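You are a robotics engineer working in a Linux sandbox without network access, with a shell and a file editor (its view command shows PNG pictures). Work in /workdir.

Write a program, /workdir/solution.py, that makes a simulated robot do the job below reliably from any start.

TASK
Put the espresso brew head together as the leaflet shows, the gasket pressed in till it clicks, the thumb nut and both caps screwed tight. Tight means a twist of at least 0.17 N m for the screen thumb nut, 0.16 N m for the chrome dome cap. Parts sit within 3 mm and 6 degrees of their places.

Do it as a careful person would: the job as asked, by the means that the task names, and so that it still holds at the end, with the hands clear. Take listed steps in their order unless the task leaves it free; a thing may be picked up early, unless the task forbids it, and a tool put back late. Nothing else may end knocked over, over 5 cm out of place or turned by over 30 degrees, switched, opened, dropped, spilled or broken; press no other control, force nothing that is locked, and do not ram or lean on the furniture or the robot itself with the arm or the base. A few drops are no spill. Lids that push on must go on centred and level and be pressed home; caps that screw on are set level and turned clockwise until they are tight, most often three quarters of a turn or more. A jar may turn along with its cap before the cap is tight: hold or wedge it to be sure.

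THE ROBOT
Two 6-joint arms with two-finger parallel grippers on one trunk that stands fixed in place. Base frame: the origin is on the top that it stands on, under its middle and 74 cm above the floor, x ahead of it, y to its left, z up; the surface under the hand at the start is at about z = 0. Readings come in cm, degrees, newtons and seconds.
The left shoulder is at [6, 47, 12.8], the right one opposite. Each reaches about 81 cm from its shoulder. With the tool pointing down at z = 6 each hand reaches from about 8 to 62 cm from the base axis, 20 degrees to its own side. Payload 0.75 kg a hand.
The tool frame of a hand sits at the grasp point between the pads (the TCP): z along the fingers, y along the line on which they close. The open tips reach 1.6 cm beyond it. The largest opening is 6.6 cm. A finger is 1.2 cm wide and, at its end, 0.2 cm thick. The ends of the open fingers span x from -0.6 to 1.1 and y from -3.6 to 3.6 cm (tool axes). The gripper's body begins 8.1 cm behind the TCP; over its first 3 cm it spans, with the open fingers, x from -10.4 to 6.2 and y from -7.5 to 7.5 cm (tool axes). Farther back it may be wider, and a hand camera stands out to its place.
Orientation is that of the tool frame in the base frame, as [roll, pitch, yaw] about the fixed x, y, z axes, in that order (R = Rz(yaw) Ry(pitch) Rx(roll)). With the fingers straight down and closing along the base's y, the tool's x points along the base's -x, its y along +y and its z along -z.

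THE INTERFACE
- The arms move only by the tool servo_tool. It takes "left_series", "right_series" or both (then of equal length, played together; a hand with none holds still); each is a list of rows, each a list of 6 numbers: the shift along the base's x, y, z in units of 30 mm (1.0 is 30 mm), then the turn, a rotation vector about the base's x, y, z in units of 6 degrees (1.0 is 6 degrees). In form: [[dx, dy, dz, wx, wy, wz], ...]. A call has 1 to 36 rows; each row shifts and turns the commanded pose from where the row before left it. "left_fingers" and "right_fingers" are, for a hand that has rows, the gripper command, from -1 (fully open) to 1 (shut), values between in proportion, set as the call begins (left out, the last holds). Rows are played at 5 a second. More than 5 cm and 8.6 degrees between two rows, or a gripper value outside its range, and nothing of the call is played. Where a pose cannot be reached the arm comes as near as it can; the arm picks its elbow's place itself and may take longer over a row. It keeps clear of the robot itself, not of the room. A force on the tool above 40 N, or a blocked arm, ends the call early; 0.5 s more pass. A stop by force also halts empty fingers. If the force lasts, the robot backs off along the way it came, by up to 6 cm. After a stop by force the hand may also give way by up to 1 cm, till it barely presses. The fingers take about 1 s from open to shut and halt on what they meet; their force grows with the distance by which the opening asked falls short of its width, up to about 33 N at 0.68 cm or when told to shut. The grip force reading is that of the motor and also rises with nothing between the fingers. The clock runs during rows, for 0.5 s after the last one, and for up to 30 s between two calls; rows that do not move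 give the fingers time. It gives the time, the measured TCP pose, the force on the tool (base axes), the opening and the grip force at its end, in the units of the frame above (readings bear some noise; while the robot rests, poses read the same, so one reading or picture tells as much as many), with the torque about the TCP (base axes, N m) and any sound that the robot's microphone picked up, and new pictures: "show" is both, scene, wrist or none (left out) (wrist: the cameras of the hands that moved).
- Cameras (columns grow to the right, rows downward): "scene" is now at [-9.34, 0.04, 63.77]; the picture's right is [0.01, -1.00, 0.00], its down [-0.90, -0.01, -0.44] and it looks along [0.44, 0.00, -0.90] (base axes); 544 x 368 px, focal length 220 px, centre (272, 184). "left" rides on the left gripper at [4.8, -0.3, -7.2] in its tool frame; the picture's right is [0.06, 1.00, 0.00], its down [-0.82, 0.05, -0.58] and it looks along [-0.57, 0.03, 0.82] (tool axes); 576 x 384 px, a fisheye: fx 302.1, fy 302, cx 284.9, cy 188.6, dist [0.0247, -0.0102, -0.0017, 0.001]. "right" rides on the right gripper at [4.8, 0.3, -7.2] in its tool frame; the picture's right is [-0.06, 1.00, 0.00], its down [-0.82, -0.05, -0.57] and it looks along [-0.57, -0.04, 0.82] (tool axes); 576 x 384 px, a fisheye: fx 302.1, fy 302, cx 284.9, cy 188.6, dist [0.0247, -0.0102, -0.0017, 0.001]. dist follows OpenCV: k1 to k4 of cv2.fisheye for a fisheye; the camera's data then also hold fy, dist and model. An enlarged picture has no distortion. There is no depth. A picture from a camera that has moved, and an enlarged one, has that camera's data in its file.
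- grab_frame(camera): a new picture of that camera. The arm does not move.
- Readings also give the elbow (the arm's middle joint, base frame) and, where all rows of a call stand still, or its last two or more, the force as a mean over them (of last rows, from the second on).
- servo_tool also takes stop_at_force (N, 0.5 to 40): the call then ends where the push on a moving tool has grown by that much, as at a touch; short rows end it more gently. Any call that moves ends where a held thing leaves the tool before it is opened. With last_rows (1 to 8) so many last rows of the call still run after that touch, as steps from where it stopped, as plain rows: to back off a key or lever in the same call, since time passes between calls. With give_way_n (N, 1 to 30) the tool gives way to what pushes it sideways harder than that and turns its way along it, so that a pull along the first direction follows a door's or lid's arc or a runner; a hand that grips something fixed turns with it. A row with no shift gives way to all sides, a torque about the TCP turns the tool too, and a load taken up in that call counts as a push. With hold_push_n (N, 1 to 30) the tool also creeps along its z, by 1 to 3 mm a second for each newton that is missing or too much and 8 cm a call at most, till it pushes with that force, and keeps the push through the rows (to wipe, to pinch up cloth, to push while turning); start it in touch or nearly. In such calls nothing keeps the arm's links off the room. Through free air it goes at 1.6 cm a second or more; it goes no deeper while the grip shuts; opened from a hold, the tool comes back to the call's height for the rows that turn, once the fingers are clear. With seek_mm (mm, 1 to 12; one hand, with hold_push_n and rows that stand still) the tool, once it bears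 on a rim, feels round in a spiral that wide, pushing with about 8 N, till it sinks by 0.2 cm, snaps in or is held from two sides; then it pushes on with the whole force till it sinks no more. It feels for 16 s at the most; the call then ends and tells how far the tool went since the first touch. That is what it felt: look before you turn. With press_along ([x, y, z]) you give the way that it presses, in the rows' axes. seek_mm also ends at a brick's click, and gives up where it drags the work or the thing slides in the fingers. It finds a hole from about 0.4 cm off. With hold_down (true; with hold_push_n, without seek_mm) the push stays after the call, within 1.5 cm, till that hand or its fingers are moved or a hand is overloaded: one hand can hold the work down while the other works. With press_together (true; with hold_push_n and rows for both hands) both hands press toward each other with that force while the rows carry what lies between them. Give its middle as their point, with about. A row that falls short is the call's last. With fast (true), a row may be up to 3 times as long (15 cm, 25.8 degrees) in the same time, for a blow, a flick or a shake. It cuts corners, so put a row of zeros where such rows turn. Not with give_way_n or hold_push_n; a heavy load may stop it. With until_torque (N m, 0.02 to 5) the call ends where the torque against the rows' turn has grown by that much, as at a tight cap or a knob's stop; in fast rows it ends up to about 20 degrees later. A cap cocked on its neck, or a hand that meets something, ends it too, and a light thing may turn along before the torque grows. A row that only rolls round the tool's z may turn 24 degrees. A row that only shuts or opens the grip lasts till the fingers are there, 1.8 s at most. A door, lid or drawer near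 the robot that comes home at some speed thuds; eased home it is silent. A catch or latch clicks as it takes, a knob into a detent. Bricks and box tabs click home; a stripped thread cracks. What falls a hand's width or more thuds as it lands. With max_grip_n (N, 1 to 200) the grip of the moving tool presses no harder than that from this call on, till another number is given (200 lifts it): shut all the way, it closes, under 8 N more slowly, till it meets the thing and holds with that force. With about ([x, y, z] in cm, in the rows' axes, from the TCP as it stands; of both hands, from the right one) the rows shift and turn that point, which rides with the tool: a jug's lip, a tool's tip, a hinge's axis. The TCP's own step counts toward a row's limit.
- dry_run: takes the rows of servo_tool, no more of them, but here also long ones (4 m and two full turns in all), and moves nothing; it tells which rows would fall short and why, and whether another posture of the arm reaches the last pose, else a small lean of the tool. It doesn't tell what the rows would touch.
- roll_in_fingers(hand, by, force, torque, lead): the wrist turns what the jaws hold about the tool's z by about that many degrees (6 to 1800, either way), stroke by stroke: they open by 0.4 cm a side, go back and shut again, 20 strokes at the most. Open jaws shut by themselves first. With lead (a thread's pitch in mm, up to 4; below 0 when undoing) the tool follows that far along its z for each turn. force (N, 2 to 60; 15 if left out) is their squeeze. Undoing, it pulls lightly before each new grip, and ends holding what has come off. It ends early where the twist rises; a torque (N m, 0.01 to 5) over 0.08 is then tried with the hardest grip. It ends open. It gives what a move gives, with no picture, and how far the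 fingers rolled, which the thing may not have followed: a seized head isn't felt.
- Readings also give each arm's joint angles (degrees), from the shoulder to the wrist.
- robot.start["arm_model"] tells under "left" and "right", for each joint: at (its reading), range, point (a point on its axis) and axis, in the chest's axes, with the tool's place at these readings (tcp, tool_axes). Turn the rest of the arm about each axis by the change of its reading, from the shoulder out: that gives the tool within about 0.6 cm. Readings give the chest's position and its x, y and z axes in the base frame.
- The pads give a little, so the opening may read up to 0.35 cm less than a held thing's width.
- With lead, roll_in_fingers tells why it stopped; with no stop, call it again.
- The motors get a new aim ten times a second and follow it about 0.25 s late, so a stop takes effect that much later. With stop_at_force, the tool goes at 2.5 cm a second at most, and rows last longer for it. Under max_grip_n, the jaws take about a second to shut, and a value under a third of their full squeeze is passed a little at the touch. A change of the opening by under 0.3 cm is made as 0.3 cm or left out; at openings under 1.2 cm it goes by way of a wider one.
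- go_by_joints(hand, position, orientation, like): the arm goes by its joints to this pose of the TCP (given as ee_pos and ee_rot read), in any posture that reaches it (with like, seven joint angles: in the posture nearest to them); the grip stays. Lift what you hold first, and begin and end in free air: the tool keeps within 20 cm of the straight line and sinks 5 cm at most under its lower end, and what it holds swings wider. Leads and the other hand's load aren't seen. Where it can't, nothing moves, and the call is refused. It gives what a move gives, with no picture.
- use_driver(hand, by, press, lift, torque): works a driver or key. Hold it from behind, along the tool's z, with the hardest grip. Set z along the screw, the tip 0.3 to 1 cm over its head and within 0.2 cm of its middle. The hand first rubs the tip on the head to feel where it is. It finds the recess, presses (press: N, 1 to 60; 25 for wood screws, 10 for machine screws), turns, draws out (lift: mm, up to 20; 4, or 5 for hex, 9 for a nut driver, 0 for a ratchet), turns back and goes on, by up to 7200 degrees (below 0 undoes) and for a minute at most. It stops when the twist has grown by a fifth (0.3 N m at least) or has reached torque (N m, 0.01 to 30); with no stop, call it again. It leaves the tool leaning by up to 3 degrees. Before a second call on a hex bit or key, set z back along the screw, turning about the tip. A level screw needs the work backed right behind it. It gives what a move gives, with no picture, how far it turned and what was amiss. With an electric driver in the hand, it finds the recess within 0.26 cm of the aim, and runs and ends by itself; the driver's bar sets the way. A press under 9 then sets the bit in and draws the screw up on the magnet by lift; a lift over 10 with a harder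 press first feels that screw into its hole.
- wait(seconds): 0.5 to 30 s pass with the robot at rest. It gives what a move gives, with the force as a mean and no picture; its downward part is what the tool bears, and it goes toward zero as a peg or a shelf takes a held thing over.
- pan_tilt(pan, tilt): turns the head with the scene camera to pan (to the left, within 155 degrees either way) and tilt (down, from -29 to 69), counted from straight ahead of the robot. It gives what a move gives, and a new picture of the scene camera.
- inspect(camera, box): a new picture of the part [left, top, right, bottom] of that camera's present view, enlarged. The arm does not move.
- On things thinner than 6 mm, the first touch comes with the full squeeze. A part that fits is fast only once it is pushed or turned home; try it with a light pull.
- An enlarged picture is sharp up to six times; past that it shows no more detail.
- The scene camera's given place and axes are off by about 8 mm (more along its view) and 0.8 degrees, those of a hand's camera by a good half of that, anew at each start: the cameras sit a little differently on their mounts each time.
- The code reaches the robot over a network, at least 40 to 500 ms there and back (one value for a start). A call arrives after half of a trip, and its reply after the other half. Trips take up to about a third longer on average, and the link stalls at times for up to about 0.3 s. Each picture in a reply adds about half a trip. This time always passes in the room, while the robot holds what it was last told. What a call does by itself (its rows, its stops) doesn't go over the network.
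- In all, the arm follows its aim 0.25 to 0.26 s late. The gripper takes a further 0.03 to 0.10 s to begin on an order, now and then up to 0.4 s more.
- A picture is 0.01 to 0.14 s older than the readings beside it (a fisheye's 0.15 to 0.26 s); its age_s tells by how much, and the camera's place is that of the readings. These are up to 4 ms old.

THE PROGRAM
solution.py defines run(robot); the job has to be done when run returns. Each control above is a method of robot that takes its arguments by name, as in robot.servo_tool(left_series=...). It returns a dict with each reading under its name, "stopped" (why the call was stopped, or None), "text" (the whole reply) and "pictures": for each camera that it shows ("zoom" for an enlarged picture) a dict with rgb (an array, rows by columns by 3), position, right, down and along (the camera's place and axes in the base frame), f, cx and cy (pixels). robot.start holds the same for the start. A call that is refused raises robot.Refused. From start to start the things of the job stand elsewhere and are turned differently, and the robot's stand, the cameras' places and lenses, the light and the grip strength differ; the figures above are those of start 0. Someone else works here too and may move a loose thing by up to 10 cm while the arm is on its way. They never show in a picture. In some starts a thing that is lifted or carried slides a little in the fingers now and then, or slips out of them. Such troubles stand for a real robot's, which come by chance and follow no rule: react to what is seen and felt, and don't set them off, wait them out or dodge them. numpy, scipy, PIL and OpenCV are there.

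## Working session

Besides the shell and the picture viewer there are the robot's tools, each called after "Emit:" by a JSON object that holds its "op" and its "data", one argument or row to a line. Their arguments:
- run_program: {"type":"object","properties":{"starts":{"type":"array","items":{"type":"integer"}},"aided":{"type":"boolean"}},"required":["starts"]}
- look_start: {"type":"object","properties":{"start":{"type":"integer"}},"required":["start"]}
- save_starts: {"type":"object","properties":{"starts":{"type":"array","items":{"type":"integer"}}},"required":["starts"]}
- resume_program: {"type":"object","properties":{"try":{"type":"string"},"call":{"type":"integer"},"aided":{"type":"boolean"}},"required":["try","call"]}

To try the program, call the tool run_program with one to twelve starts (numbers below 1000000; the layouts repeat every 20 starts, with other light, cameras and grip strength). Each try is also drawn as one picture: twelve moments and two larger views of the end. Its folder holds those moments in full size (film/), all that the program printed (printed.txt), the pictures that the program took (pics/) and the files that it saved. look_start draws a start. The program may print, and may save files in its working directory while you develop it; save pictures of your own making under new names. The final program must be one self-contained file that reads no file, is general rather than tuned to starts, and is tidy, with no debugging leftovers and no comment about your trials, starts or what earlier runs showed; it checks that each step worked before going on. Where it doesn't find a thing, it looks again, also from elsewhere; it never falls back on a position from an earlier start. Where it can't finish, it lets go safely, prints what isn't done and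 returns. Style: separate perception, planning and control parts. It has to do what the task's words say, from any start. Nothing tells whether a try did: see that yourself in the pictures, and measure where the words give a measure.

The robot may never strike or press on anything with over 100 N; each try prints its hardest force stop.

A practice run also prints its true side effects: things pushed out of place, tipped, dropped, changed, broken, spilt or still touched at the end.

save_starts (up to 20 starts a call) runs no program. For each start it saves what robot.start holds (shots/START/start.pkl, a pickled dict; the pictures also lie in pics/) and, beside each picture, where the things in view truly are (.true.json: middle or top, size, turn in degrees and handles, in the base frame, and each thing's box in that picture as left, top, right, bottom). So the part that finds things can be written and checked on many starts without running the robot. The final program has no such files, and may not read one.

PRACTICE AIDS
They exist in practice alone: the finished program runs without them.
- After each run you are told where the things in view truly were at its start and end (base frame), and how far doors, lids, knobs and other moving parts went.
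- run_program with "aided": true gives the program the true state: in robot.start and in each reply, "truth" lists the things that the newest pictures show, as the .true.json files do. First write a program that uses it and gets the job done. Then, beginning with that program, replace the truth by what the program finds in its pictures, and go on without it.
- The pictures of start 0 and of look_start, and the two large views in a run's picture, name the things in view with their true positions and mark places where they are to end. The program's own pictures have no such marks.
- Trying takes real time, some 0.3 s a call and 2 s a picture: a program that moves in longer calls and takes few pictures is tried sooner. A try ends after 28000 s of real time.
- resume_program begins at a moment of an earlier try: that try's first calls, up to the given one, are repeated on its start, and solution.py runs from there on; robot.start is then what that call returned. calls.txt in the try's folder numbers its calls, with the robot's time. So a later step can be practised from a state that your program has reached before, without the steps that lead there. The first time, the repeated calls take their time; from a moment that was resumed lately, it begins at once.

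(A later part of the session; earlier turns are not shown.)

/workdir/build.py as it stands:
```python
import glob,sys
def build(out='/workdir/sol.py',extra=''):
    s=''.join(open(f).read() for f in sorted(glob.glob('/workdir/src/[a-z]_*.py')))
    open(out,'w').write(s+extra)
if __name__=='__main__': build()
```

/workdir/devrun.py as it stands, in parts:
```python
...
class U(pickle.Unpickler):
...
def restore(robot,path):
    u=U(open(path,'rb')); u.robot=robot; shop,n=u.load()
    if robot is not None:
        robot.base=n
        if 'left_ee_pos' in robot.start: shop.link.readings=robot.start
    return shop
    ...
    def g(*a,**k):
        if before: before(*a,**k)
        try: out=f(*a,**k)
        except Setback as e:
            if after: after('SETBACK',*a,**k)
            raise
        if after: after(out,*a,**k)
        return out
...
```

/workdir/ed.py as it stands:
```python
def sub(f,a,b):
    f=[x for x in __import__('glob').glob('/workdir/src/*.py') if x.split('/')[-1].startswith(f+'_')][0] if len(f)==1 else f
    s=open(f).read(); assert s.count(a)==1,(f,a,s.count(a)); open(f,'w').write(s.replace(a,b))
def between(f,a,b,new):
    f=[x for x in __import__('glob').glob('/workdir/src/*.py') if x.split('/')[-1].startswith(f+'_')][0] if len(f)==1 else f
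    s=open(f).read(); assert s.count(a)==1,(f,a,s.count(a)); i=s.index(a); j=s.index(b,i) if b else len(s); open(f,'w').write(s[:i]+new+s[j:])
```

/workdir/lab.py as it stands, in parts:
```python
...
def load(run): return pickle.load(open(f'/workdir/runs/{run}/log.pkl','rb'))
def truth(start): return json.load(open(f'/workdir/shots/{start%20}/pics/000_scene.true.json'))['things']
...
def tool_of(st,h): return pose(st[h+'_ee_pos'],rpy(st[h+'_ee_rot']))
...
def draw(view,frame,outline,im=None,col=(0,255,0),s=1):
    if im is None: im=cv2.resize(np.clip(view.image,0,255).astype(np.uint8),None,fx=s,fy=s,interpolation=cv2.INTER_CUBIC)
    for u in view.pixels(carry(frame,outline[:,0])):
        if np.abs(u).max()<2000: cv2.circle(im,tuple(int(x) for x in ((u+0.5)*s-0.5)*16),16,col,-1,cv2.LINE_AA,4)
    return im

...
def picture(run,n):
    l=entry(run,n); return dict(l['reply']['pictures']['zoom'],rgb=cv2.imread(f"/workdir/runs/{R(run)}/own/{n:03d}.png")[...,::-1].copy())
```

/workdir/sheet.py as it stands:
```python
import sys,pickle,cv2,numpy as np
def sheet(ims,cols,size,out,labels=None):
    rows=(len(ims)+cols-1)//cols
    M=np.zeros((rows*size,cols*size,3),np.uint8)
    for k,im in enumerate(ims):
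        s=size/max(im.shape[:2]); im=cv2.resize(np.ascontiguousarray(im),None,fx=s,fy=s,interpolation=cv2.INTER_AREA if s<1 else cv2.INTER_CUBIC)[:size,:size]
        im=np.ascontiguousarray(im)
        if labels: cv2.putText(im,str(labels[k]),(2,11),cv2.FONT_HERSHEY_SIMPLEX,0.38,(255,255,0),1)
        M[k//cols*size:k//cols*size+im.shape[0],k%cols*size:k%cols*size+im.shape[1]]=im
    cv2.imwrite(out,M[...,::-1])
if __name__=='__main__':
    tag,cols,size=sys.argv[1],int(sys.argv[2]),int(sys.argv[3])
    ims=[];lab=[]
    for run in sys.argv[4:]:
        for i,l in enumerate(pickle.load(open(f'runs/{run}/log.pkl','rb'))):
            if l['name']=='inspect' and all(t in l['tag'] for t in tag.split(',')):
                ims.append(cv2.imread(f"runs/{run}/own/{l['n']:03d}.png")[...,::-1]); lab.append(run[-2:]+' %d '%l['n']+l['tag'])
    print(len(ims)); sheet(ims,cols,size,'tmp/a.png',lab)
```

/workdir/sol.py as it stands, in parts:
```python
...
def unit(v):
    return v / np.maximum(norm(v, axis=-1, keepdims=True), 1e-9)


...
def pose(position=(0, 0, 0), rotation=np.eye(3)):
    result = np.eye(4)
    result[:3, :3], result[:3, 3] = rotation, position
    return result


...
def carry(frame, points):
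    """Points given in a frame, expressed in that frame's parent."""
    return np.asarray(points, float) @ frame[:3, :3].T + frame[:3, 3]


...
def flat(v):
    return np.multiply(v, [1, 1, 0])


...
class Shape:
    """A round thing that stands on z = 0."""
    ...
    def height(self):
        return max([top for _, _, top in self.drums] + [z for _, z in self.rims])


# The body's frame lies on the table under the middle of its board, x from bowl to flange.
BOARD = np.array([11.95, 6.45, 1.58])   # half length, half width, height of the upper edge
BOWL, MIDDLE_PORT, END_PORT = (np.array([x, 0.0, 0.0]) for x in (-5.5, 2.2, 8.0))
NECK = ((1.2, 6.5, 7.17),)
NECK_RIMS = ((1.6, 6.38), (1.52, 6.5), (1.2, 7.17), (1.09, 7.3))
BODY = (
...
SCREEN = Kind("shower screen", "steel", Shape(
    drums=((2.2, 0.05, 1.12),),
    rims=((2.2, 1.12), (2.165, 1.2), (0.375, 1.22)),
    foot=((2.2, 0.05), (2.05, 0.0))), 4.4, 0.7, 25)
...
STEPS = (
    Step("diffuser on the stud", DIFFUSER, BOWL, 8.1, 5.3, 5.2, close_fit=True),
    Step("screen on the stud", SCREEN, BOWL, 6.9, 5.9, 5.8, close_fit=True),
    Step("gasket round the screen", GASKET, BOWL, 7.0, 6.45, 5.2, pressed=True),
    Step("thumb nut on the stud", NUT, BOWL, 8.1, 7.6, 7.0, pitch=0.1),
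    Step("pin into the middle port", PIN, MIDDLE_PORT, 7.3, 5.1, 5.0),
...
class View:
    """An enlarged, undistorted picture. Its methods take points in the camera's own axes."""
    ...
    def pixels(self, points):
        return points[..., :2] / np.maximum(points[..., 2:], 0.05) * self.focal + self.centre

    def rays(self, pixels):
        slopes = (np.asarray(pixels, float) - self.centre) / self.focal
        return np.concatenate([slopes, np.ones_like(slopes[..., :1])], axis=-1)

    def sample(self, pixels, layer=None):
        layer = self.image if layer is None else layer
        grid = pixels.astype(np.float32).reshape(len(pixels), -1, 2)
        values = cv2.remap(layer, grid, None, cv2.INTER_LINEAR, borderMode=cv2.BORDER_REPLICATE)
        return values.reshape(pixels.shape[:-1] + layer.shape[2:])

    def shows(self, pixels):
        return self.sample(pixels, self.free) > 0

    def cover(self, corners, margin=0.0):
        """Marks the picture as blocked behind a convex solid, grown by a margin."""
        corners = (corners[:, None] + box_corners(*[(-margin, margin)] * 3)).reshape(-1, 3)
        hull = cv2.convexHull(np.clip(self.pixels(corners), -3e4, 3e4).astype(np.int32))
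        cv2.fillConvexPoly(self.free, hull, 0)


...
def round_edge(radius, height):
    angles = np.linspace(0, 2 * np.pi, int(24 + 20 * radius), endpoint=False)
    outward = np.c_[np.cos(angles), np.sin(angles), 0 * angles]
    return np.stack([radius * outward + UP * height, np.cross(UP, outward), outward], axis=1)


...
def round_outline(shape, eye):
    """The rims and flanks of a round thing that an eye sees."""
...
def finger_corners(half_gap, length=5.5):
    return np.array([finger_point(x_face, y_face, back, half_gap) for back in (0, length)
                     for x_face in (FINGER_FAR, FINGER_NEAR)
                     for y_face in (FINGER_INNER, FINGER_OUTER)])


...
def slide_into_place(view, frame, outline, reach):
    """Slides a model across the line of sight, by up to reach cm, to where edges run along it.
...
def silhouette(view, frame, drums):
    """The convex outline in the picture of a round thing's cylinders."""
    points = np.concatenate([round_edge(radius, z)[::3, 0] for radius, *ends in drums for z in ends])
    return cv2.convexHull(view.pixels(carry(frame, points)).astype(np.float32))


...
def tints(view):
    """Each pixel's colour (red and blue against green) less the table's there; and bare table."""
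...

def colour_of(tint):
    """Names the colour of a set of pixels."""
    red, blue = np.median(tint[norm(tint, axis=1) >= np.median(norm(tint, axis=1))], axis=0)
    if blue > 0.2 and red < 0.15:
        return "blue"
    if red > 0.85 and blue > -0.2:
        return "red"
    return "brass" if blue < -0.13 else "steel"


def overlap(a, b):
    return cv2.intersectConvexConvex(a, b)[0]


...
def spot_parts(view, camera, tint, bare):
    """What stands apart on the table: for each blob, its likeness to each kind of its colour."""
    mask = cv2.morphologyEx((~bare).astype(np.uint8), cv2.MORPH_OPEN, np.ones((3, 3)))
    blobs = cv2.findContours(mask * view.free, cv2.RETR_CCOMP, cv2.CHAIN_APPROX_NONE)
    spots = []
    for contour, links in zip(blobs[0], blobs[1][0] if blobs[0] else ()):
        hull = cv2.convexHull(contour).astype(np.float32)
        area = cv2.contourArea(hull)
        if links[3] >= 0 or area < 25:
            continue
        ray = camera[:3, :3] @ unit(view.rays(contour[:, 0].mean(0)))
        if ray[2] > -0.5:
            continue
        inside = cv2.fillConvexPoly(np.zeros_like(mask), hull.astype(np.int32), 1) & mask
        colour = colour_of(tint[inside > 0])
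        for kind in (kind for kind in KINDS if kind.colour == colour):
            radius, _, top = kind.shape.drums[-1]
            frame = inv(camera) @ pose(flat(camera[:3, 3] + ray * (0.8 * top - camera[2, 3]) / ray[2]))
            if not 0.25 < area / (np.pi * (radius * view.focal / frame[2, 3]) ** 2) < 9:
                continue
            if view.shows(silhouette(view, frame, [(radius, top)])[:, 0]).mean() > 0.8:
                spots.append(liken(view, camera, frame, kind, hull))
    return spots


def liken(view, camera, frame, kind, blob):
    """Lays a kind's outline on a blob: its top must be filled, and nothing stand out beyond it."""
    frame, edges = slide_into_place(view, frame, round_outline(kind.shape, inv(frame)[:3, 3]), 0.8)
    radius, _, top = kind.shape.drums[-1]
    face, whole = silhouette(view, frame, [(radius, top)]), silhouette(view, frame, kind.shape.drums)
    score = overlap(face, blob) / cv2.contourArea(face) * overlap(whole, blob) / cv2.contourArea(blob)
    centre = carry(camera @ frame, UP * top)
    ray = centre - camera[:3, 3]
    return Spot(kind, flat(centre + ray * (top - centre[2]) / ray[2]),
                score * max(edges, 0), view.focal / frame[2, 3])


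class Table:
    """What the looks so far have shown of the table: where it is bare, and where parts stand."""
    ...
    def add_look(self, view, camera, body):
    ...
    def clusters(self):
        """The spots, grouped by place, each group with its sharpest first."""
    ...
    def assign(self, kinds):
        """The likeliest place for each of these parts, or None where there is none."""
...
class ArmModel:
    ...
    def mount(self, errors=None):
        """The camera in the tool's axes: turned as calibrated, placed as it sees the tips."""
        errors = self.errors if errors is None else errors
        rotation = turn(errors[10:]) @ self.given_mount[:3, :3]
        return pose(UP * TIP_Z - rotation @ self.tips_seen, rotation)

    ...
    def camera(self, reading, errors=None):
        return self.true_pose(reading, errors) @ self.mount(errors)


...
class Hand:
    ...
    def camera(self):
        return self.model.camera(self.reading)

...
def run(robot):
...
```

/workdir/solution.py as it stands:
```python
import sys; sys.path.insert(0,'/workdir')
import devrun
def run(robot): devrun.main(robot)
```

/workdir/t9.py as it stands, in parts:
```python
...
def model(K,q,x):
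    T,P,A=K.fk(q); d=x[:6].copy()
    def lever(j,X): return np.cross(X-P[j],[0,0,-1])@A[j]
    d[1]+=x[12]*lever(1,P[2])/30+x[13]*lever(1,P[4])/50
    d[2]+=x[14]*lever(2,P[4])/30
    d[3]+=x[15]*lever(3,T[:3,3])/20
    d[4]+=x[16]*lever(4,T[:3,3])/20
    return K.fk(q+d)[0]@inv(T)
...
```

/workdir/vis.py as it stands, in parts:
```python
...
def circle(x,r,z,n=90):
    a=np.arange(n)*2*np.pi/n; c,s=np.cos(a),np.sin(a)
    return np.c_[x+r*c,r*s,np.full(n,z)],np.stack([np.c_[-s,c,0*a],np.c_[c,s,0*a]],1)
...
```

View /workdir/tmp/a.png

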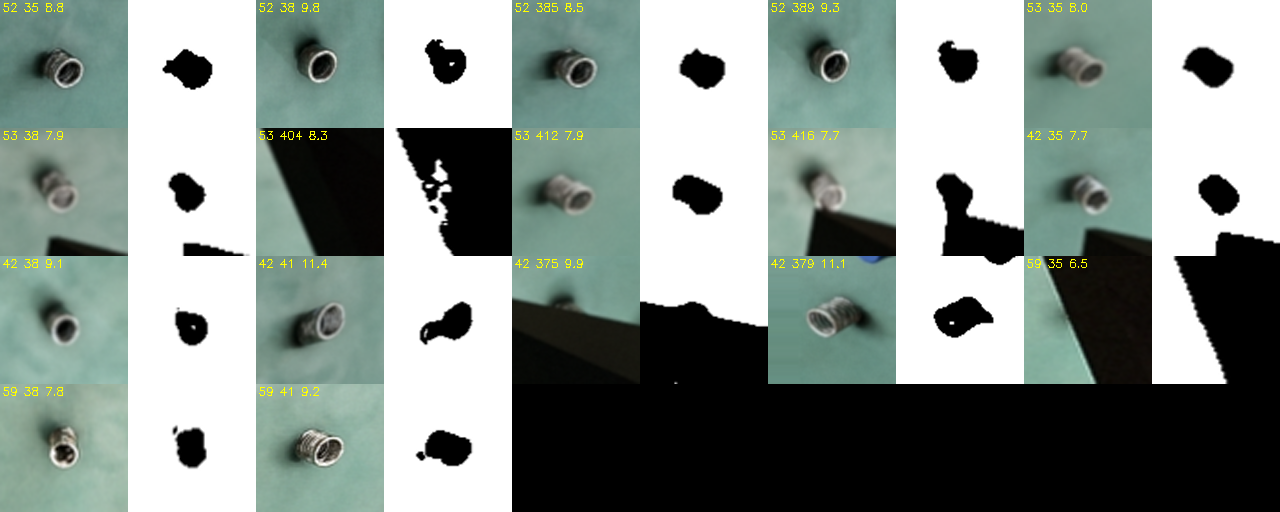

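```bash
cd /workdir; ls runs | tail -45 | tr '\n' ' '; cat > y3.py <<'EOF'
"""survey benchmark"""
from lab import *
import devrun,os
from multiprocessing import Pool
cv2.setNumThreads(1)
KEY={'brass diffuser':'diffuser','shower screen':'shower','group gasket':'gasket','thumb nut':'nut','valve pin':'pin','valve spring':'spring','jet filter':'filter','dome cap':'cap'}
def looks(run):
    shop=devrun.restore(None,f'runs/{run}/ck_0.pkl'); out=[]
    for l in load(run):
        if l['name']=='inspect' and 'look<survey' in l['tag']:
            side=l['args']['camera']; h=shop.hands[side=='right']; v=View(dict(l['reply']['pictures']['zoom'],rgb=cv2.imread(f"runs/{run}/own/{l['n']:03d}.png")[...,::-1].copy()))
            for half in(-3.3,3.3): v.cover(carry(inv(h.model.mount()),finger_corners(half)),0.06)
            out.append((v,h.model.camera(tool_of(l['state'],side))))
    return shop,out
def one(run):
    shop,L=looks(run); t=Table()
    for v,c in L: t.add_look(v,c,shop.body)
    loose=[s.kind for s in STEPS]; T=truth(int(run.split('start')[1])); txt=''
    G=t.clusters()
    for k,p in zip(loose,t.assign(loose)):
        tr=[np.array(x['centre'][:2]) for x in T if KEY[k.name] in x['name'] and (k is not SCREEN or 'nut' not in x['name'])]
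        sup=lambda g:sum(s.score**3*s.sharpness for s in g if s.kind==k)
        good=[max([sup(g) for g in G if norm(g[0].place[:2]-x)<2.5],default=0) for x in tr]
        allt=[np.array(x['centre'][:2]) for x in T]
        junk=max([sup(g) for g in G if min(norm(g[0].place[:2]-x) for x in allt)>2.5],default=0)
        e=None if p is None else min(norm(p[:2]-x) for x in tr)
        txt+=' %s%.1f/%.1f'%('!!' if e is None or e>1.5 else '',min(good),junk)
    return run+txt
if __name__=='__main__':
    runs=[r[5:-9] for r in sorted(glob.glob('runs/03[37]_*/ck_0.pkl'))]
    print(' '*12,*[s.kind.name.split()[-1] for s in STEPS])
    for x in Pool(8).map(one,runs): print(x)
EOF
nproc; time python3 y3.py
```

```text
030_start11 030_start14 030_start17 030_start2 031_start1 031_start10 031_start11 031_start15 031_start17 031_start18 031_start19 031_start4 031_start5 031_start9 032_start1 033_start0 033_start1 033_start10 033_start15 033_start17 033_start18 033_start3 033_start4 033_start5 033_start9 034_start0 035_start12 035_start13 035_start2 035_start6 035_start7 035_start8 036_start45 037_start42 037_start46 037_start47 037_start48 037_start49 037_start51 037_start52 037_start53 037_start54 037_start56 037_start58 037_start59 2
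             diffuser screen gasket nut pin spring filter cap cap
033_start0 18.3/0.0 7.8/0.0 10.9/0.0 5.2/0.0 7.3/0.0 5.0/0.0 8.5/0.0 2.0/0.1 2.0/0.1
033_start1 2.7/0.3 9.4/0.0 9.3/0.0 10.9/0.0 0.4/0.0 3.4/0.0 4.8/0.0 4.3/0.0 4.3/0.0
033_start10 14.6/0.1 14.1/0.0 11.2/0.0 2.7/0.0 3.1/0.0 10.6/0.0 9.4/0.0 1.6/0.1 1.6/0.1
033_start15 5.7/0.5 12.8/0.1 16.4/0.0 14.8/0.0 !!0.0/0.0 1.6/0.0 6.7/0.0 2.0/0.0 2.0/0.0
033_start17 10.1/0.0 27.4/0.1 9.9/0.0 6.0/0.0 4.3/0.0 9.1/0.0 5.8/0.0 1.9/0.0 1.9/0.0
033_start18 11.0/0.0 9.2/0.0 19.5/0.0 9.2/0.0 4.1/0.0 1.1/0.0 7.8/0.0 3.5/0.0 3.5/0.0
033_start3 9.6/0.0 16.7/0.0 18.1/0.0 12.4/0.0 6.6/0.0 7.4/0.0 6.8/0.0 1.5/0.0 1.5/0.0
033_start4 13.0/0.0 22.2/0.0 28.4/0.0 3.4/0.0 2.8/0.0 3.4/0.0 6.1/0.0 3.5/0.0 3.5/0.0
033_start5 15.1/0.0 10.4/0.0 26.5/0.0 1.5/0.0 3.3/0.0 0.6/0.0 8.7/0.0 4.3/0.1 4.3/0.1
033_start9 13.6/0.0 28.4/0.0 9.8/0.0 7.9/0.0 4.3/0.0 1.2/0.0 4.5/0.0 2.9/0.0 2.9/0.0
037_start42 0.8/0.0 26.1/0.0 11.7/0.0 7.2/0.0 4.0/0.0 !!0.2/0.0 1.9/0.0 2.5/0.2 2.5/0.2
037_start46 3.1/0.0 9.2/0.0 27.5/0.0 12.8/0.0 3.0/0.0 0.3/0.0 1.4/0.0 1.8/0.0 1.8/0.0
037_start47 13.3/0.0 10.4/0.0 13.0/0.0 14.5/0.0 1.9/0.0 10.0/0.0 5.1/0.0 3.8/0.0 3.8/0.0
037_start48 13.7/0.3 7.2/0.0 21.9/0.0 2.1/0.0 0.6/0.0 2.2/0.0 11.2/0.0 2.7/0.0 2.7/0.0
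037_start49 13.7/0.0 25.5/0.0 6.9/0.0 7.0/0.1 5.1/0.0 1.8/0.0 4.2/0.0 2.8/0.0 2.8/0.0
037_start51 4.3/0.0 10.9/0.0 28.9/0.0 2.7/0.0 1.4/0.0 5.7/0.0 11.5/0.0 4.6/0.2 4.6/0.2
037_start52 19.8/0.0 10.8/0.0 8.2/0.0 4.8/0.0 5.0/0.0 !!0.1/0.0 4.2/0.0 4.2/0.1 4.2/0.1
037_start53 17.4/0.0 14.5/0.1 22.4/0.0 4.0/0.0 0.6/0.0 !!0.1/0.1 7.5/0.0 2.3/0.4 2.3/0.4
037_start54 20.5/0.4 29.3/0.0 25.3/0.0 6.3/0.0 1.4/0.0 !!0.4/0.0 10.7/0.0 2.5/0.4 2.5/0.4
037_start56 16.2/0.1 28.5/0.0 23.6/0.0 7.3/0.0 2.0/0.0 !!0.6/0.0 5.3/0.0 6.0/0.0 6.0/0.0
037_start58 9.5/0.0 9.8/0.0 19.0/0.0 9.7/0.0 4.0/0.0 0.8/0.0 9.8/0.0 3.4/0.0 3.4/0.0
037_start59 21.2/0.4 8.4/0.0 14.2/0.0 5.8/0.0 6.1/0.0 !!0.0/0.0 4.3/0.0 1.3/0.0 1.3/0.0
real	0m12.168s
user	0m21.312s
sys	0m2.255s
```

```bash
cd /workdir; cat > y4.py <<'EOF'
from lab import *
import devrun
ims=[];lab=[]
def add(run,p,rad,tags,maxn=3):
    import os
    shop=devrun.restore(None,f'runs/{run}/ck_0.pkl' if os.path.exists(f'runs/{run}/ck_0.pkl') else f'runs/{run}/ck_end.pkl'); k=0
    for l in load(run):
        if l['name']=='inspect' and tags(l):
            side=l['args']['camera']; h=shop.hands[side=='right']; cam=h.model.camera(tool_of(l['state'],side)); v=View(picture(run,l['n']))
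            for half in(-3.3,3.3): v.cover(carry(inv(h.model.mount()),finger_corners(half)),0.06)
            c=carry(inv(cam),p); u=v.pixels(c)
            if c[2]>0 and v.shows(u[None])[0] and k<maxn:
                k+=1
                r=int(rad*v.focal/c[2]); im=cv2.getRectSubPix(picture(run,l['n'])['rgb'],(2*r,2*r),tuple(map(float,u)))
                tint,bare=tints(v); t=np.dstack([128+tint[...,0]*128,128+0*tint[...,0],128+tint[...,1]*160]).clip(0,255).astype(np.uint8)
                m=cv2.getRectSubPix(t,(2*r,2*r),tuple(map(float,u)))
                ims.extend([im,m]); lab.extend([f"{run[-2:]} {l['n']} {v.focal/c[2]:.1f}",''])
add('037_start56',np.array([27.7,-6.1,2.6]),9,lambda l:'search' in l['tag'],6)
p=[x for x in truth(15) if 'pin' in x['name']][0]['centre']
add('033_start15',np.array(p),7,lambda l:'look<survey' in l['tag'])
sheet(ims,6,230,'tmp/a.png',lab)
EOF
python3 y4.py
```

```text
(no output)
```

View /workdir/tmp/a.png

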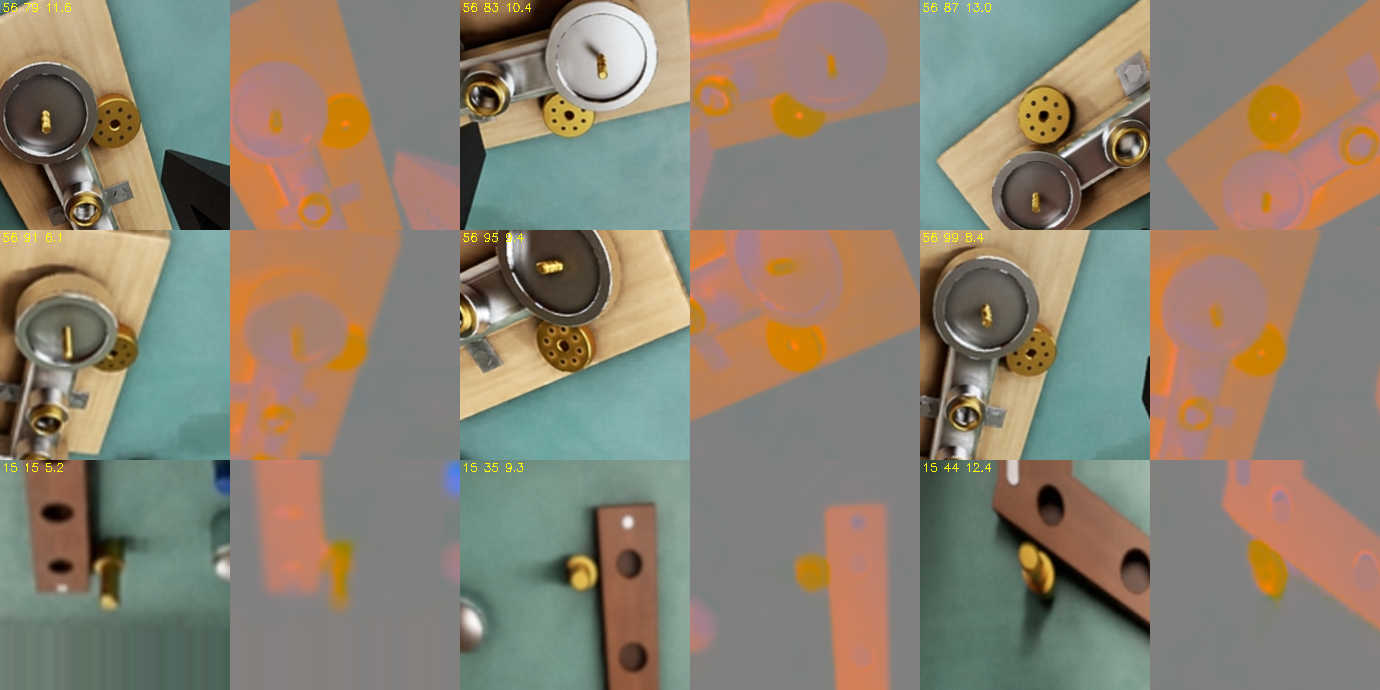

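```bash
cd /workdir; cat > y5.py <<'EOF'
from y3 import *
def one(run):
    shop,L=looks(run); T=truth(int(run.split('start')[1])); out={}
    for v,c in L:
        tint,bare=tints(v)
        def add(key,P,sel=None):
            P=carry(inv(c),P); u=v.pixels(P); ok=v.shows(u)&(P[:,2]>1)
            if ok.all() and v.focal/P[0,2]>7: out.setdefault(key,[]).append(v.sample(u,tint))
        add('wood',carry(shop.body,np.array([[x,y,1.8] for x in np.arange(-10,10,.5) for y in(-5.5,5.5)])))
        for x in T[1:-1]:
            k=x['name'].split()[-1]
            r={'diffuser':1.6,'screen':1.5,'pin':.3,'spring':.8,'filter':.4,'gasket':2.5,'nut':.8,'cap':.9}.get(k)
            if r: add(k,np.r_[x['centre'][:2],x['foot_top_z'][1]]+round_edge(r,0)[:,0])
        br=(tint[...,0]>0.5)&(tint[...,1]>-0.25)&(tint[...,0]<1.1)&(v.free>0)&(v.image[...,0]>50)
        n,lb,st,ce=cv2.connectedComponentsWithStats(cv2.erode(br.astype(np.uint8),np.ones((7,7))))
        for i in range(1,n):
            ray=c[:3,:3]@v.rays(ce[i]); p=c[:3,3]+ray*(1.5-c[2,3])/ray[2]
            if st[i,4]>1500 and ray[2]<0 and 0<p[0]<50 and abs(p[1])<50 and norm(p-shop.body[:3,3])>12: out.setdefault('strip',[]).append(tint[lb==i][::20])
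    return {k:np.concatenate(x) for k,x in out.items()}
if __name__=='__main__':
    runs=[r[5:-9] for r in sorted(glob.glob('runs/03[37]_*/ck_0.pkl'))]
    R_=Pool(2).map(one,runs)
    im=np.full((700,1000,3),255,np.uint8)
    col=dict(wood=(80,160,220),strip=(40,60,120),diffuser=(0,220,220),pin=(0,180,120),nut=(0,120,120),screen=(128,128,128),spring=(0,0,0),cap=(200,0,200),filter=(255,0,0),gasket=(0,0,255))
    for k in col:
        M=np.array([np.median(r[k],0) for r in R_ if k in r]); print(k,len(M),M.min(0),np.median(M,0),M.max(0))
        for r in R_:
            if k in r:
                for t in r[k][::max(1,len(r[k])//40)]: cv2.circle(im,(int(300+t[0]*300),int(300-t[1]*300)),1,col[k],-1)
    for a in np.arange(-1,2.1,.25): cv2.line(im,(int(300+a*300),0),(int(300+a*300),700),(200,200,200) if a else (0,0,0)); cv2.line(im,(0,int(300-a*300)),(1000,int(300-a*300)),(200,200,200) if a else (0,0,0))
    cv2.imwrite('tmp/a.png',im)
EOF
python3 y5.py
```

```text
wood 18 [ 0.38 -0.31] [ 0.45 -0.27] [ 0.5  -0.23]
strip 20 [ 0.55 -0.21] [ 0.59 -0.18] [ 0.62 -0.14]
diffuser 22 [ 0.17 -0.88] [ 0.35 -0.58] [0.69 0.04]
pin 22 [ 0.18 -0.86] [ 0.39 -0.49] [0.59 0.07]
nut 21 [ 0.18 -0.91] [ 0.47 -0.64] [0.78 0.  ]
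screen 22 [ 0.19 -0.05] [0.29 0.03] [0.45 0.1 ]
spring 22 [ 0.02 -0.01] [0.15 0.01] [0.27 0.05]
cap 22 [ 0.13 -0.13] [ 0.3  -0.03] [0.6  0.04]
filter 22 [-0.28  0.09] [-0.12  0.44] [0.03 0.7 ]
gasket 21 [ 0.07 -0.05] [ 1.14 -0.02] [ 1.68 -0.  ]
```

View /workdir/tmp/a.png

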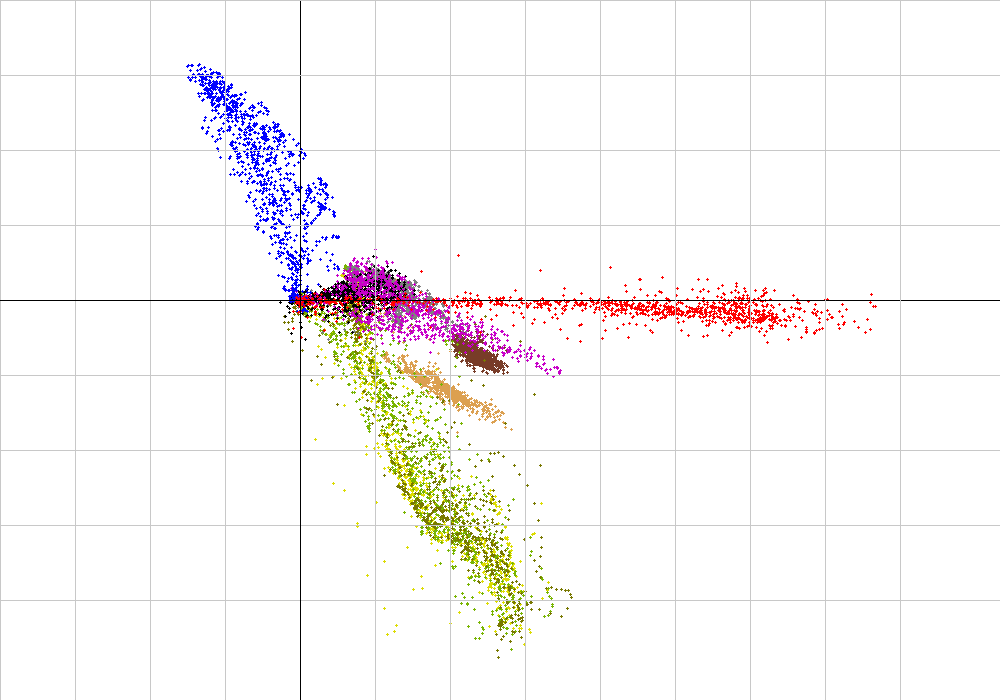

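```bash
cd /workdir; git mv 2>/dev/null; mkdir -p tmp/bk/src_037; cp src/*.py tmp/bk/src_037/; mv src/d_gastray.py src/e_astray.py; mv src/i_job.py src/j_job.py; mv src/h_workshop.py src/i_workshop.py; mv src/g_control.py src/h_control.py; mv src/f_plan.py src/g_plan.py; mv src/e_arm.py src/f_arm.py; ls src
cat > /tmp/e.py <<'EOF'
from ed import *
sub('d','''def colour_of(tint):''','''def stands_out(tint, bare):
    """The pixels that show neither the table nor wood."""
    hue = np.degrees(np.arctan2(tint[..., 1], tint[..., 0]))
    return (~bare & ((hue < -42) | (hue > -9))).astype(np.uint8)


def colour_of(tint):''')
sub('d','''cv2.morphologyEx((~bare).astype(np.uint8), cv2.MORPH_OPEN, np.ones((3, 3)))''','''cv2.morphologyEx(stands_out(tint, bare), cv2.MORPH_OPEN, np.ones((3, 3)))''')
sub('d','''    frame, edges = slide_into_place(view, frame, round_outline(kind.shape, inv(frame)[:3, 3]), 0.8)''','''    outline = round_outline(kind.shape.from_afar, inv(frame)[:3, 3])
    frame, edges = slide_into_place(view, frame, outline, 0.8)''')
sub('b','''        return max([top for _, _, top in self.drums] + [z for _, z in self.rims])
''','''        return max([top for _, _, top in self.drums] + [z for _, z in self.rims])

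    @property
    def from_afar(self):
        """The shape with a coil taken for a plain tube."""
        ends = ((self.radius, 0.05), (self.radius, self.height - 0.05))
        return Shape(((self.radius, 0.05, self.height - 0.05),), ends) if self.wire else self
''')
EOF
PYTHONPATH=. python3 /tmp/e.py; python3 y3.py
```

```text
__pycache__
a_geometry.py
b_things.py
c_edges.py
d_find.py
e_astray.py
f_arm.py
g_plan.py
h_control.py
i_workshop.py
j_job.py
             diffuser screen gasket nut pin spring filter cap cap
033_start0 19.2/0.6 8.9/0.0 11.7/0.0 1.6/1.0 4.6/0.0 4.8/1.0 8.5/0.0 1.2/0.1 1.2/0.1
033_start1 2.9/0.6 10.5/0.0 9.8/0.0 12.5/0.1 0.4/0.0 3.2/0.1 4.8/0.0 1.9/0.0 1.9/0.0
033_start10 14.5/0.5 14.0/0.0 11.9/0.0 2.3/0.7 4.3/0.0 8.3/0.8 9.4/0.0 1.1/0.1 1.1/0.1
033_start15 5.9/0.0 15.2/0.0 17.2/0.0 14.1/0.0 2.2/0.0 2.3/0.8 6.7/0.0 1.4/0.0 1.4/0.0
033_start17 7.3/0.1 28.0/0.1 10.2/0.0 6.5/0.2 5.4/0.0 7.8/0.3 5.8/0.0 1.5/0.3 1.5/0.3
033_start18 12.2/0.0 9.3/0.0 20.8/0.0 9.9/0.4 2.4/0.0 1.3/0.0 7.8/0.0 1.8/0.0 1.8/0.0
033_start3 11.6/0.0 17.3/0.0 20.2/0.0 13.5/0.1 4.7/0.0 7.0/0.0 6.8/0.0 0.4/0.1 0.4/0.1
033_start4 16.1/0.0 24.3/0.1 30.7/0.0 3.8/0.1 1.5/0.0 4.0/0.5 6.1/0.0 1.3/0.0 1.3/0.0
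033_start5 16.3/0.1 5.5/0.0 29.4/0.0 1.7/0.1 3.4/0.0 0.9/0.2 8.7/0.0 0.9/0.1 0.9/0.1
033_start9 14.3/0.1 31.0/0.0 10.2/0.0 9.7/0.2 2.9/0.0 2.3/0.4 4.5/0.0 1.0/0.0 1.0/0.0
037_start42 1.1/0.0 29.0/0.0 13.1/0.0 7.6/0.5 3.3/0.0 1.6/1.1 1.9/0.0 1.7/0.2 1.7/0.2
037_start46 3.5/0.0 10.0/0.0 29.1/0.0 15.6/0.0 2.1/0.0 1.6/0.5 1.4/0.0 0.6/0.0 0.6/0.0
037_start47 13.8/0.7 11.6/0.1 13.9/0.0 15.8/0.8 1.5/0.0 10.5/1.4 5.1/0.0 1.7/0.1 1.7/0.1
037_start48 9.2/0.5 5.5/0.0 24.2/0.0 !!0.2/0.0 0.8/0.0 4.6/0.3 11.2/0.0 2.0/0.1 2.0/0.1
037_start49 15.1/0.1 29.0/0.0 7.0/0.0 10.2/0.1 3.6/0.0 2.4/0.5 4.2/0.0 0.8/0.1 0.8/0.1
037_start51 4.5/0.1 12.9/0.0 31.7/0.0 3.1/0.0 1.5/0.0 6.9/1.0 11.5/0.0 3.3/0.2 3.3/0.2
037_start52 26.3/0.0 12.0/0.0 8.6/0.0 6.5/0.1 4.6/0.0 1.2/1.0 4.2/0.0 1.1/0.1 1.1/0.1
037_start53 14.8/0.2 14.0/0.1 23.9/0.0 4.6/0.3 1.4/0.0 !!0.0/0.3 7.5/0.0 0.3/0.5 !!0.3/0.5
037_start54 14.9/0.4 30.7/0.0 26.5/0.0 9.7/0.0 1.5/0.0 1.0/0.1 10.7/0.0 1.5/0.4 1.5/0.4
037_start56 17.0/0.2 25.7/0.0 25.7/0.0 2.5/0.6 3.0/0.0 2.2/0.9 5.3/0.0 2.5/0.0 2.5/0.0
037_start58 10.0/0.0 6.4/0.0 20.8/0.0 11.3/0.2 5.2/0.0 1.1/0.2 9.8/0.0 1.2/0.0 1.2/0.0
037_start59 23.6/0.1 10.0/0.0 15.3/0.0 6.6/0.6 7.3/0.0 !!0.5/1.6 4.3/0.0 0.6/0.0 0.6/0.0
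```

```bash
cd /workdir; cat > /tmp/e.py <<'EOF'
from ed import *
between('d','def spot_parts(','def liken(','''def blobs_in(view, mask, tint):
    """The connected patches of a mask, as (convex outline, colour)."""
    mask = cv2.morphologyEx(mask.astype(np.uint8), cv2.MORPH_OPEN, np.ones((3, 3))) * view.free
    contours, links = cv2.findContours(mask, cv2.RETR_CCOMP, cv2.CHAIN_APPROX_SIMPLE)
    for contour, link in zip(contours, links[0] if contours else ()):
        hull = cv2.convexHull(contour)
        if link[3] < 0 and cv2.contourArea(hull) >= 25:
            inside = cv2.fillConvexPoly(np.zeros_like(mask), hull, 1) & mask
            yield hull.astype(np.float32), colour_of(tint[inside > 0])


def centre_of(hull):
    moments = cv2.moments(hull)
    return np.array([moments["m10"], moments["m01"]]) / moments["m00"]


def blobs_on_table(view, tint, bare):
    """What stands apart on the table, and what stands on it before something wooden."""
    blobs = list(blobs_in(view, ~bare, tint))
    for hull, colour in blobs_in(view, stands_out(tint, bare), tint):
        around = centre_of(hull) + 1.4 * (hull[:, 0] - centre_of(hull))
        alone = any(cv2.contourArea(other) < 6 * overlap(other, hull) for other, _ in blobs)
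        if not alone and view.sample(around, bare.astype(np.float32)).mean() > 0.3:
            blobs.append((hull, colour))
    return blobs


def spot_parts(view, camera, tint, bare):
    """For each blob on the table, its likeness to each kind of its colour."""
    spots = []
    for hull, colour in blobs_on_table(view, tint, bare):
        ray = camera[:3, :3] @ unit(view.rays(centre_of(hull)))
        for kind in (kind for kind in KINDS if kind.colour == colour and ray[2] < -0.5):
            radius, _, top = kind.shape.drums[-1]
            frame = inv(camera) @ pose(flat(camera[:3, 3] + ray * (0.8 * top - camera[2, 3]) / ray[2]))
            size = cv2.contourArea(hull) / (np.pi * (radius * view.focal / frame[2, 3]) ** 2)
            if 0.25 < size < 9 and view.shows(silhouette(view, frame, [(radius, top)])[:, 0]).mean() > 0.8:
                spots.append(liken(view, camera, frame, kind, hull))
    return spots


''')
EOF
PYTHONPATH=. python3 /tmp/e.py; python3 y3.py
```

```text
             diffuser screen gasket nut pin spring filter cap cap
033_start0 18.4/0.0 8.1/0.0 11.0/0.0 5.2/0.5 7.4/0.0 4.8/0.1 9.8/0.0 1.8/0.3 1.8/0.3
033_start1 2.8/0.3 9.3/0.0 9.3/0.0 11.0/0.0 0.5/0.0 3.4/0.0 4.8/0.0 4.3/0.0 4.3/0.0
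033_start10 14.7/0.1 14.2/0.0 11.3/0.0 1.2/0.8 3.2/0.0 8.3/0.0 9.4/0.0 1.6/0.1 1.6/0.1
033_start15 5.4/0.5 13.0/0.0 16.2/0.0 14.5/0.0 2.2/0.0 2.1/0.0 6.8/0.0 1.8/0.0 1.8/0.0
033_start17 10.1/0.1 27.0/0.1 9.9/0.0 6.1/0.0 4.7/0.0 7.7/0.1 6.2/0.0 2.0/0.5 2.0/0.5
033_start18 11.1/0.0 9.4/0.0 19.5/0.0 9.0/0.0 4.1/0.0 1.5/0.0 8.1/0.0 3.5/0.0 3.5/0.0
033_start3 9.4/0.0 17.1/0.0 18.3/0.0 12.3/0.0 6.3/0.0 6.3/0.0 6.4/0.0 1.5/0.0 1.5/0.0
033_start4 12.9/0.0 22.2/0.0 28.5/0.0 3.5/0.0 2.6/0.0 3.6/0.0 6.8/0.0 3.2/0.0 3.2/0.0
033_start5 14.6/0.1 10.9/0.0 26.4/0.0 1.5/0.1 3.1/0.0 1.2/0.0 8.9/0.0 4.2/0.1 4.2/0.1
033_start9 13.6/0.1 28.5/0.0 9.8/0.0 7.8/0.0 4.7/0.0 2.3/0.1 4.6/0.0 2.4/0.0 2.4/0.0
037_start42 0.8/0.0 26.3/0.0 11.6/0.0 7.4/0.0 3.9/0.0 0.3/0.0 1.7/0.0 2.4/0.2 2.4/0.2
037_start46 3.9/0.0 8.9/0.0 27.4/0.0 12.9/0.0 3.0/0.0 1.0/0.0 1.5/0.0 1.9/0.0 1.9/0.0
037_start47 13.4/0.1 10.3/0.0 12.9/0.0 14.5/0.8 2.1/0.0 9.6/0.0 5.1/0.0 3.8/0.0 3.8/0.0
037_start48 13.7/0.3 7.8/0.0 22.2/0.0 2.1/0.0 0.6/0.0 3.3/0.1 10.9/0.0 2.7/0.0 2.7/0.0
037_start49 13.8/0.0 25.5/0.0 7.2/0.0 7.1/0.1 6.0/0.0 2.3/0.2 3.8/0.0 2.8/0.0 2.8/0.0
037_start51 4.2/0.1 11.2/0.0 28.9/0.0 2.7/0.0 1.3/0.0 6.4/0.1 10.9/0.0 4.4/0.2 4.4/0.2
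037_start52 19.7/0.3 10.9/0.0 8.2/0.0 4.7/0.0 5.0/0.0 0.6/0.0 4.2/0.0 4.2/0.1 4.2/0.1
037_start53 17.5/0.0 14.3/0.0 22.4/0.0 4.1/0.0 0.6/0.0 !!0.0/0.0 7.6/0.0 2.4/0.3 2.4/0.3
037_start54 20.5/0.4 28.9/0.0 25.2/0.0 6.5/0.0 1.4/0.0 !!0.4/0.0 11.0/0.0 2.5/0.4 2.5/0.4
037_start56 16.2/0.2 28.5/0.0 23.6/0.0 7.3/0.6 2.3/0.0 !!0.6/0.1 5.4/0.0 5.9/0.0 5.9/0.0
037_start58 9.5/0.0 10.1/0.0 18.9/0.0 9.6/0.0 4.0/0.0 1.5/0.0 9.9/0.0 3.4/0.0 3.4/0.0
037_start59 21.2/0.3 8.4/0.0 14.3/0.0 5.8/0.5 6.0/0.0 !!0.3/0.1 4.0/0.0 1.4/0.0 1.4/0.0
```

```bash
cd /workdir; cat > y6.py <<'EOF'
from y3 import *
ims=[];lab=[]
f0=sol.liken
def lk(view,camera,frame,kind,blob):
    s=f0(view,camera,frame,kind,blob)
    if kind is K and norm(s.place[:2]-P)<3:
        ol=round_outline(kind.shape.from_afar,inv(frame)[:3,3]); fr,e=slide_into_place(view,frame,ol,0.8)
        im=draw(view,fr,ol,s=4); cv2.polylines(im,[((blob+.5)*4).astype(np.int32)],True,(255,0,0))
        u=view.pixels(fr[:3,3])*4; r=int(3*4*s.sharpness)
        ims.append(cv2.getRectSubPix(im,(2*r,2*r),tuple(map(float,u)))); lab.append('%s e%.2f s%.2f %.0f'%(run[-2:],e,s.score,s.sharpness))
    return s
sol.liken=lk
for run,K in(('037_start53',SPRING),('037_start54',SPRING),('037_start56',SPRING),('037_start59',SPRING),('037_start42',SPRING),('033_start1',PIN),('037_start48',PIN)):
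    P=np.array([x for x in truth(int(run.split('start')[1])) if KEY[K.name] in x['name']][0]['centre'][:2])
    shop,L=looks(run); t=Table()
    for v,c in L: t.add_look(v,c,shop.body)
    if K is SPRING: print(run,P,t.assign([s.kind for s in STEPS])[5])
sheet(ims,8,160,'tmp/a.png',lab)
EOF
python3 y6.py
```

```text
037_start53 [  1.1 -27.6] None
037_start54 [ 15.8 -21.3] [ 17.5  -21.33   0.  ]
037_start56 [ 11.4 -23.1] [ 13.12 -22.74   0.  ]
037_start59 [ 10.5 -12.7] None
037_start42 [ 13.1 -25.6] [ 14.1  -25.23   0.  ]
```

View /workdir/tmp/a.png

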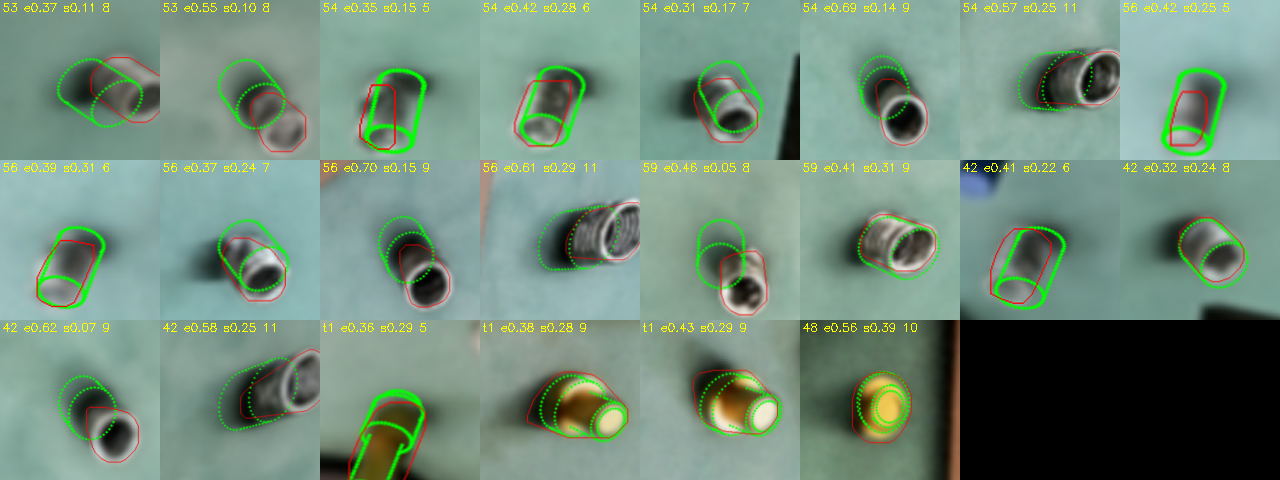

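```bash
cd /workdir; cat > /tmp/e.py <<'EOF'
from ed import *
between('d','''    outline = round_outline(kind.shape.from_afar''','''    centre = carry(camera @ frame''','''    radius, _, top = kind.shape.drums[-1]
    if kind.shape.wire:     # its edges are too faint from afar
        shift = centre_of(blob) - centre_of(silhouette(view, frame, kind.shape.drums))
        frame, edges = pose((*shift * frame[2, 3] / view.focal, 0)) @ frame, 0.65
    else:
        frame, edges = slide_into_place(view, frame, round_outline(kind.shape, inv(frame)[:3, 3]), 0.8)
    face, whole = silhouette(view, frame, [(radius, top)]), silhouette(view, frame, kind.shape.drums)
    score = overlap(face, blob) / cv2.contourArea(face) * overlap(whole, blob) / cv2.contourArea(blob)
''')
EOF
PYTHONPATH=. python3 /tmp/e.py; python3 y3.py
```

```text
             diffuser screen gasket nut pin spring filter cap cap
033_start0 18.4/0.0 8.1/0.0 11.0/0.0 5.2/0.5 7.4/0.0 5.5/0.4 9.8/0.0 1.8/0.3 1.8/0.3
033_start1 2.8/0.3 9.3/0.0 9.3/0.0 11.0/0.0 0.5/0.0 4.9/1.2 4.8/0.0 4.3/0.0 4.3/0.0
033_start10 14.7/0.1 14.2/0.0 11.3/0.0 1.2/0.8 3.2/0.0 9.5/0.5 9.4/0.0 1.6/0.1 1.6/0.1
033_start15 5.4/0.5 13.0/0.0 16.2/0.0 14.5/0.0 2.2/0.0 4.8/0.2 6.8/0.0 1.8/0.0 1.8/0.0
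033_start17 10.1/0.1 27.0/0.1 9.9/0.0 6.1/0.0 4.7/0.0 7.8/0.5 6.2/0.0 2.0/0.5 2.0/0.5
033_start18 11.1/0.0 9.4/0.0 19.5/0.0 9.0/0.0 4.1/0.0 4.5/0.3 8.1/0.0 3.5/0.0 3.5/0.0
033_start3 9.4/0.0 17.1/0.0 18.3/0.0 12.3/0.0 6.3/0.0 6.9/0.1 6.4/0.0 1.5/0.0 1.5/0.0
033_start4 12.9/0.0 22.2/0.0 28.5/0.0 3.5/0.0 2.6/0.0 3.8/0.4 6.8/0.0 3.2/0.0 3.2/0.0
033_start5 14.6/0.1 10.9/0.0 26.4/0.0 1.5/0.1 3.1/0.0 3.2/0.2 8.9/0.0 4.2/0.1 4.2/0.1
033_start9 13.6/0.1 28.5/0.0 9.8/0.0 7.8/0.0 4.7/0.0 5.5/0.4 4.6/0.0 2.4/0.0 2.4/0.0
037_start42 0.8/0.0 26.3/0.0 11.6/0.0 7.4/0.0 3.9/0.0 7.1/0.4 1.7/0.0 2.4/0.2 2.4/0.2
037_start46 3.9/0.0 8.9/0.0 27.4/0.0 12.9/0.0 3.0/0.0 5.2/0.0 1.5/0.0 1.9/0.0 1.9/0.0
037_start47 13.4/0.1 10.3/0.0 12.9/0.0 14.5/0.8 2.1/0.0 7.2/0.1 5.1/0.0 3.8/0.0 3.8/0.0
037_start48 13.7/0.3 7.8/0.0 22.2/0.0 2.1/0.0 0.6/0.0 6.3/0.7 10.9/0.0 2.7/0.0 2.7/0.0
037_start49 13.8/0.0 25.5/0.0 7.2/0.0 7.1/0.1 6.0/0.0 5.1/0.2 3.8/0.0 2.8/0.0 2.8/0.0
037_start51 4.2/0.1 11.2/0.0 28.9/0.0 2.7/0.0 1.3/0.0 4.1/0.2 10.9/0.0 4.4/0.2 4.4/0.2
037_start52 19.7/0.3 10.9/0.0 8.2/0.0 4.7/0.0 5.0/0.0 3.7/0.3 4.2/0.0 4.2/0.1 4.2/0.1
037_start53 17.5/0.0 14.3/0.0 22.4/0.0 4.1/0.0 0.6/0.0 3.2/0.3 7.6/0.0 2.4/0.3 2.4/0.3
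037_start54 20.5/0.4 28.9/0.0 25.2/0.0 6.5/0.0 1.4/0.0 6.0/0.6 11.0/0.0 2.5/0.4 2.5/0.4
037_start56 16.2/0.2 28.5/0.0 23.6/0.0 7.3/0.6 2.3/0.0 6.7/0.2 5.4/0.0 5.9/0.0 5.9/0.0
037_start58 9.5/0.0 10.1/0.0 18.9/0.0 9.6/0.0 4.0/0.0 4.9/0.5 9.9/0.0 3.4/0.0 3.4/0.0
037_start59 21.2/0.3 8.4/0.0 14.3/0.0 5.8/0.5 6.0/0.0 4.0/1.3 4.0/0.0 1.4/0.0 1.4/0.0
```

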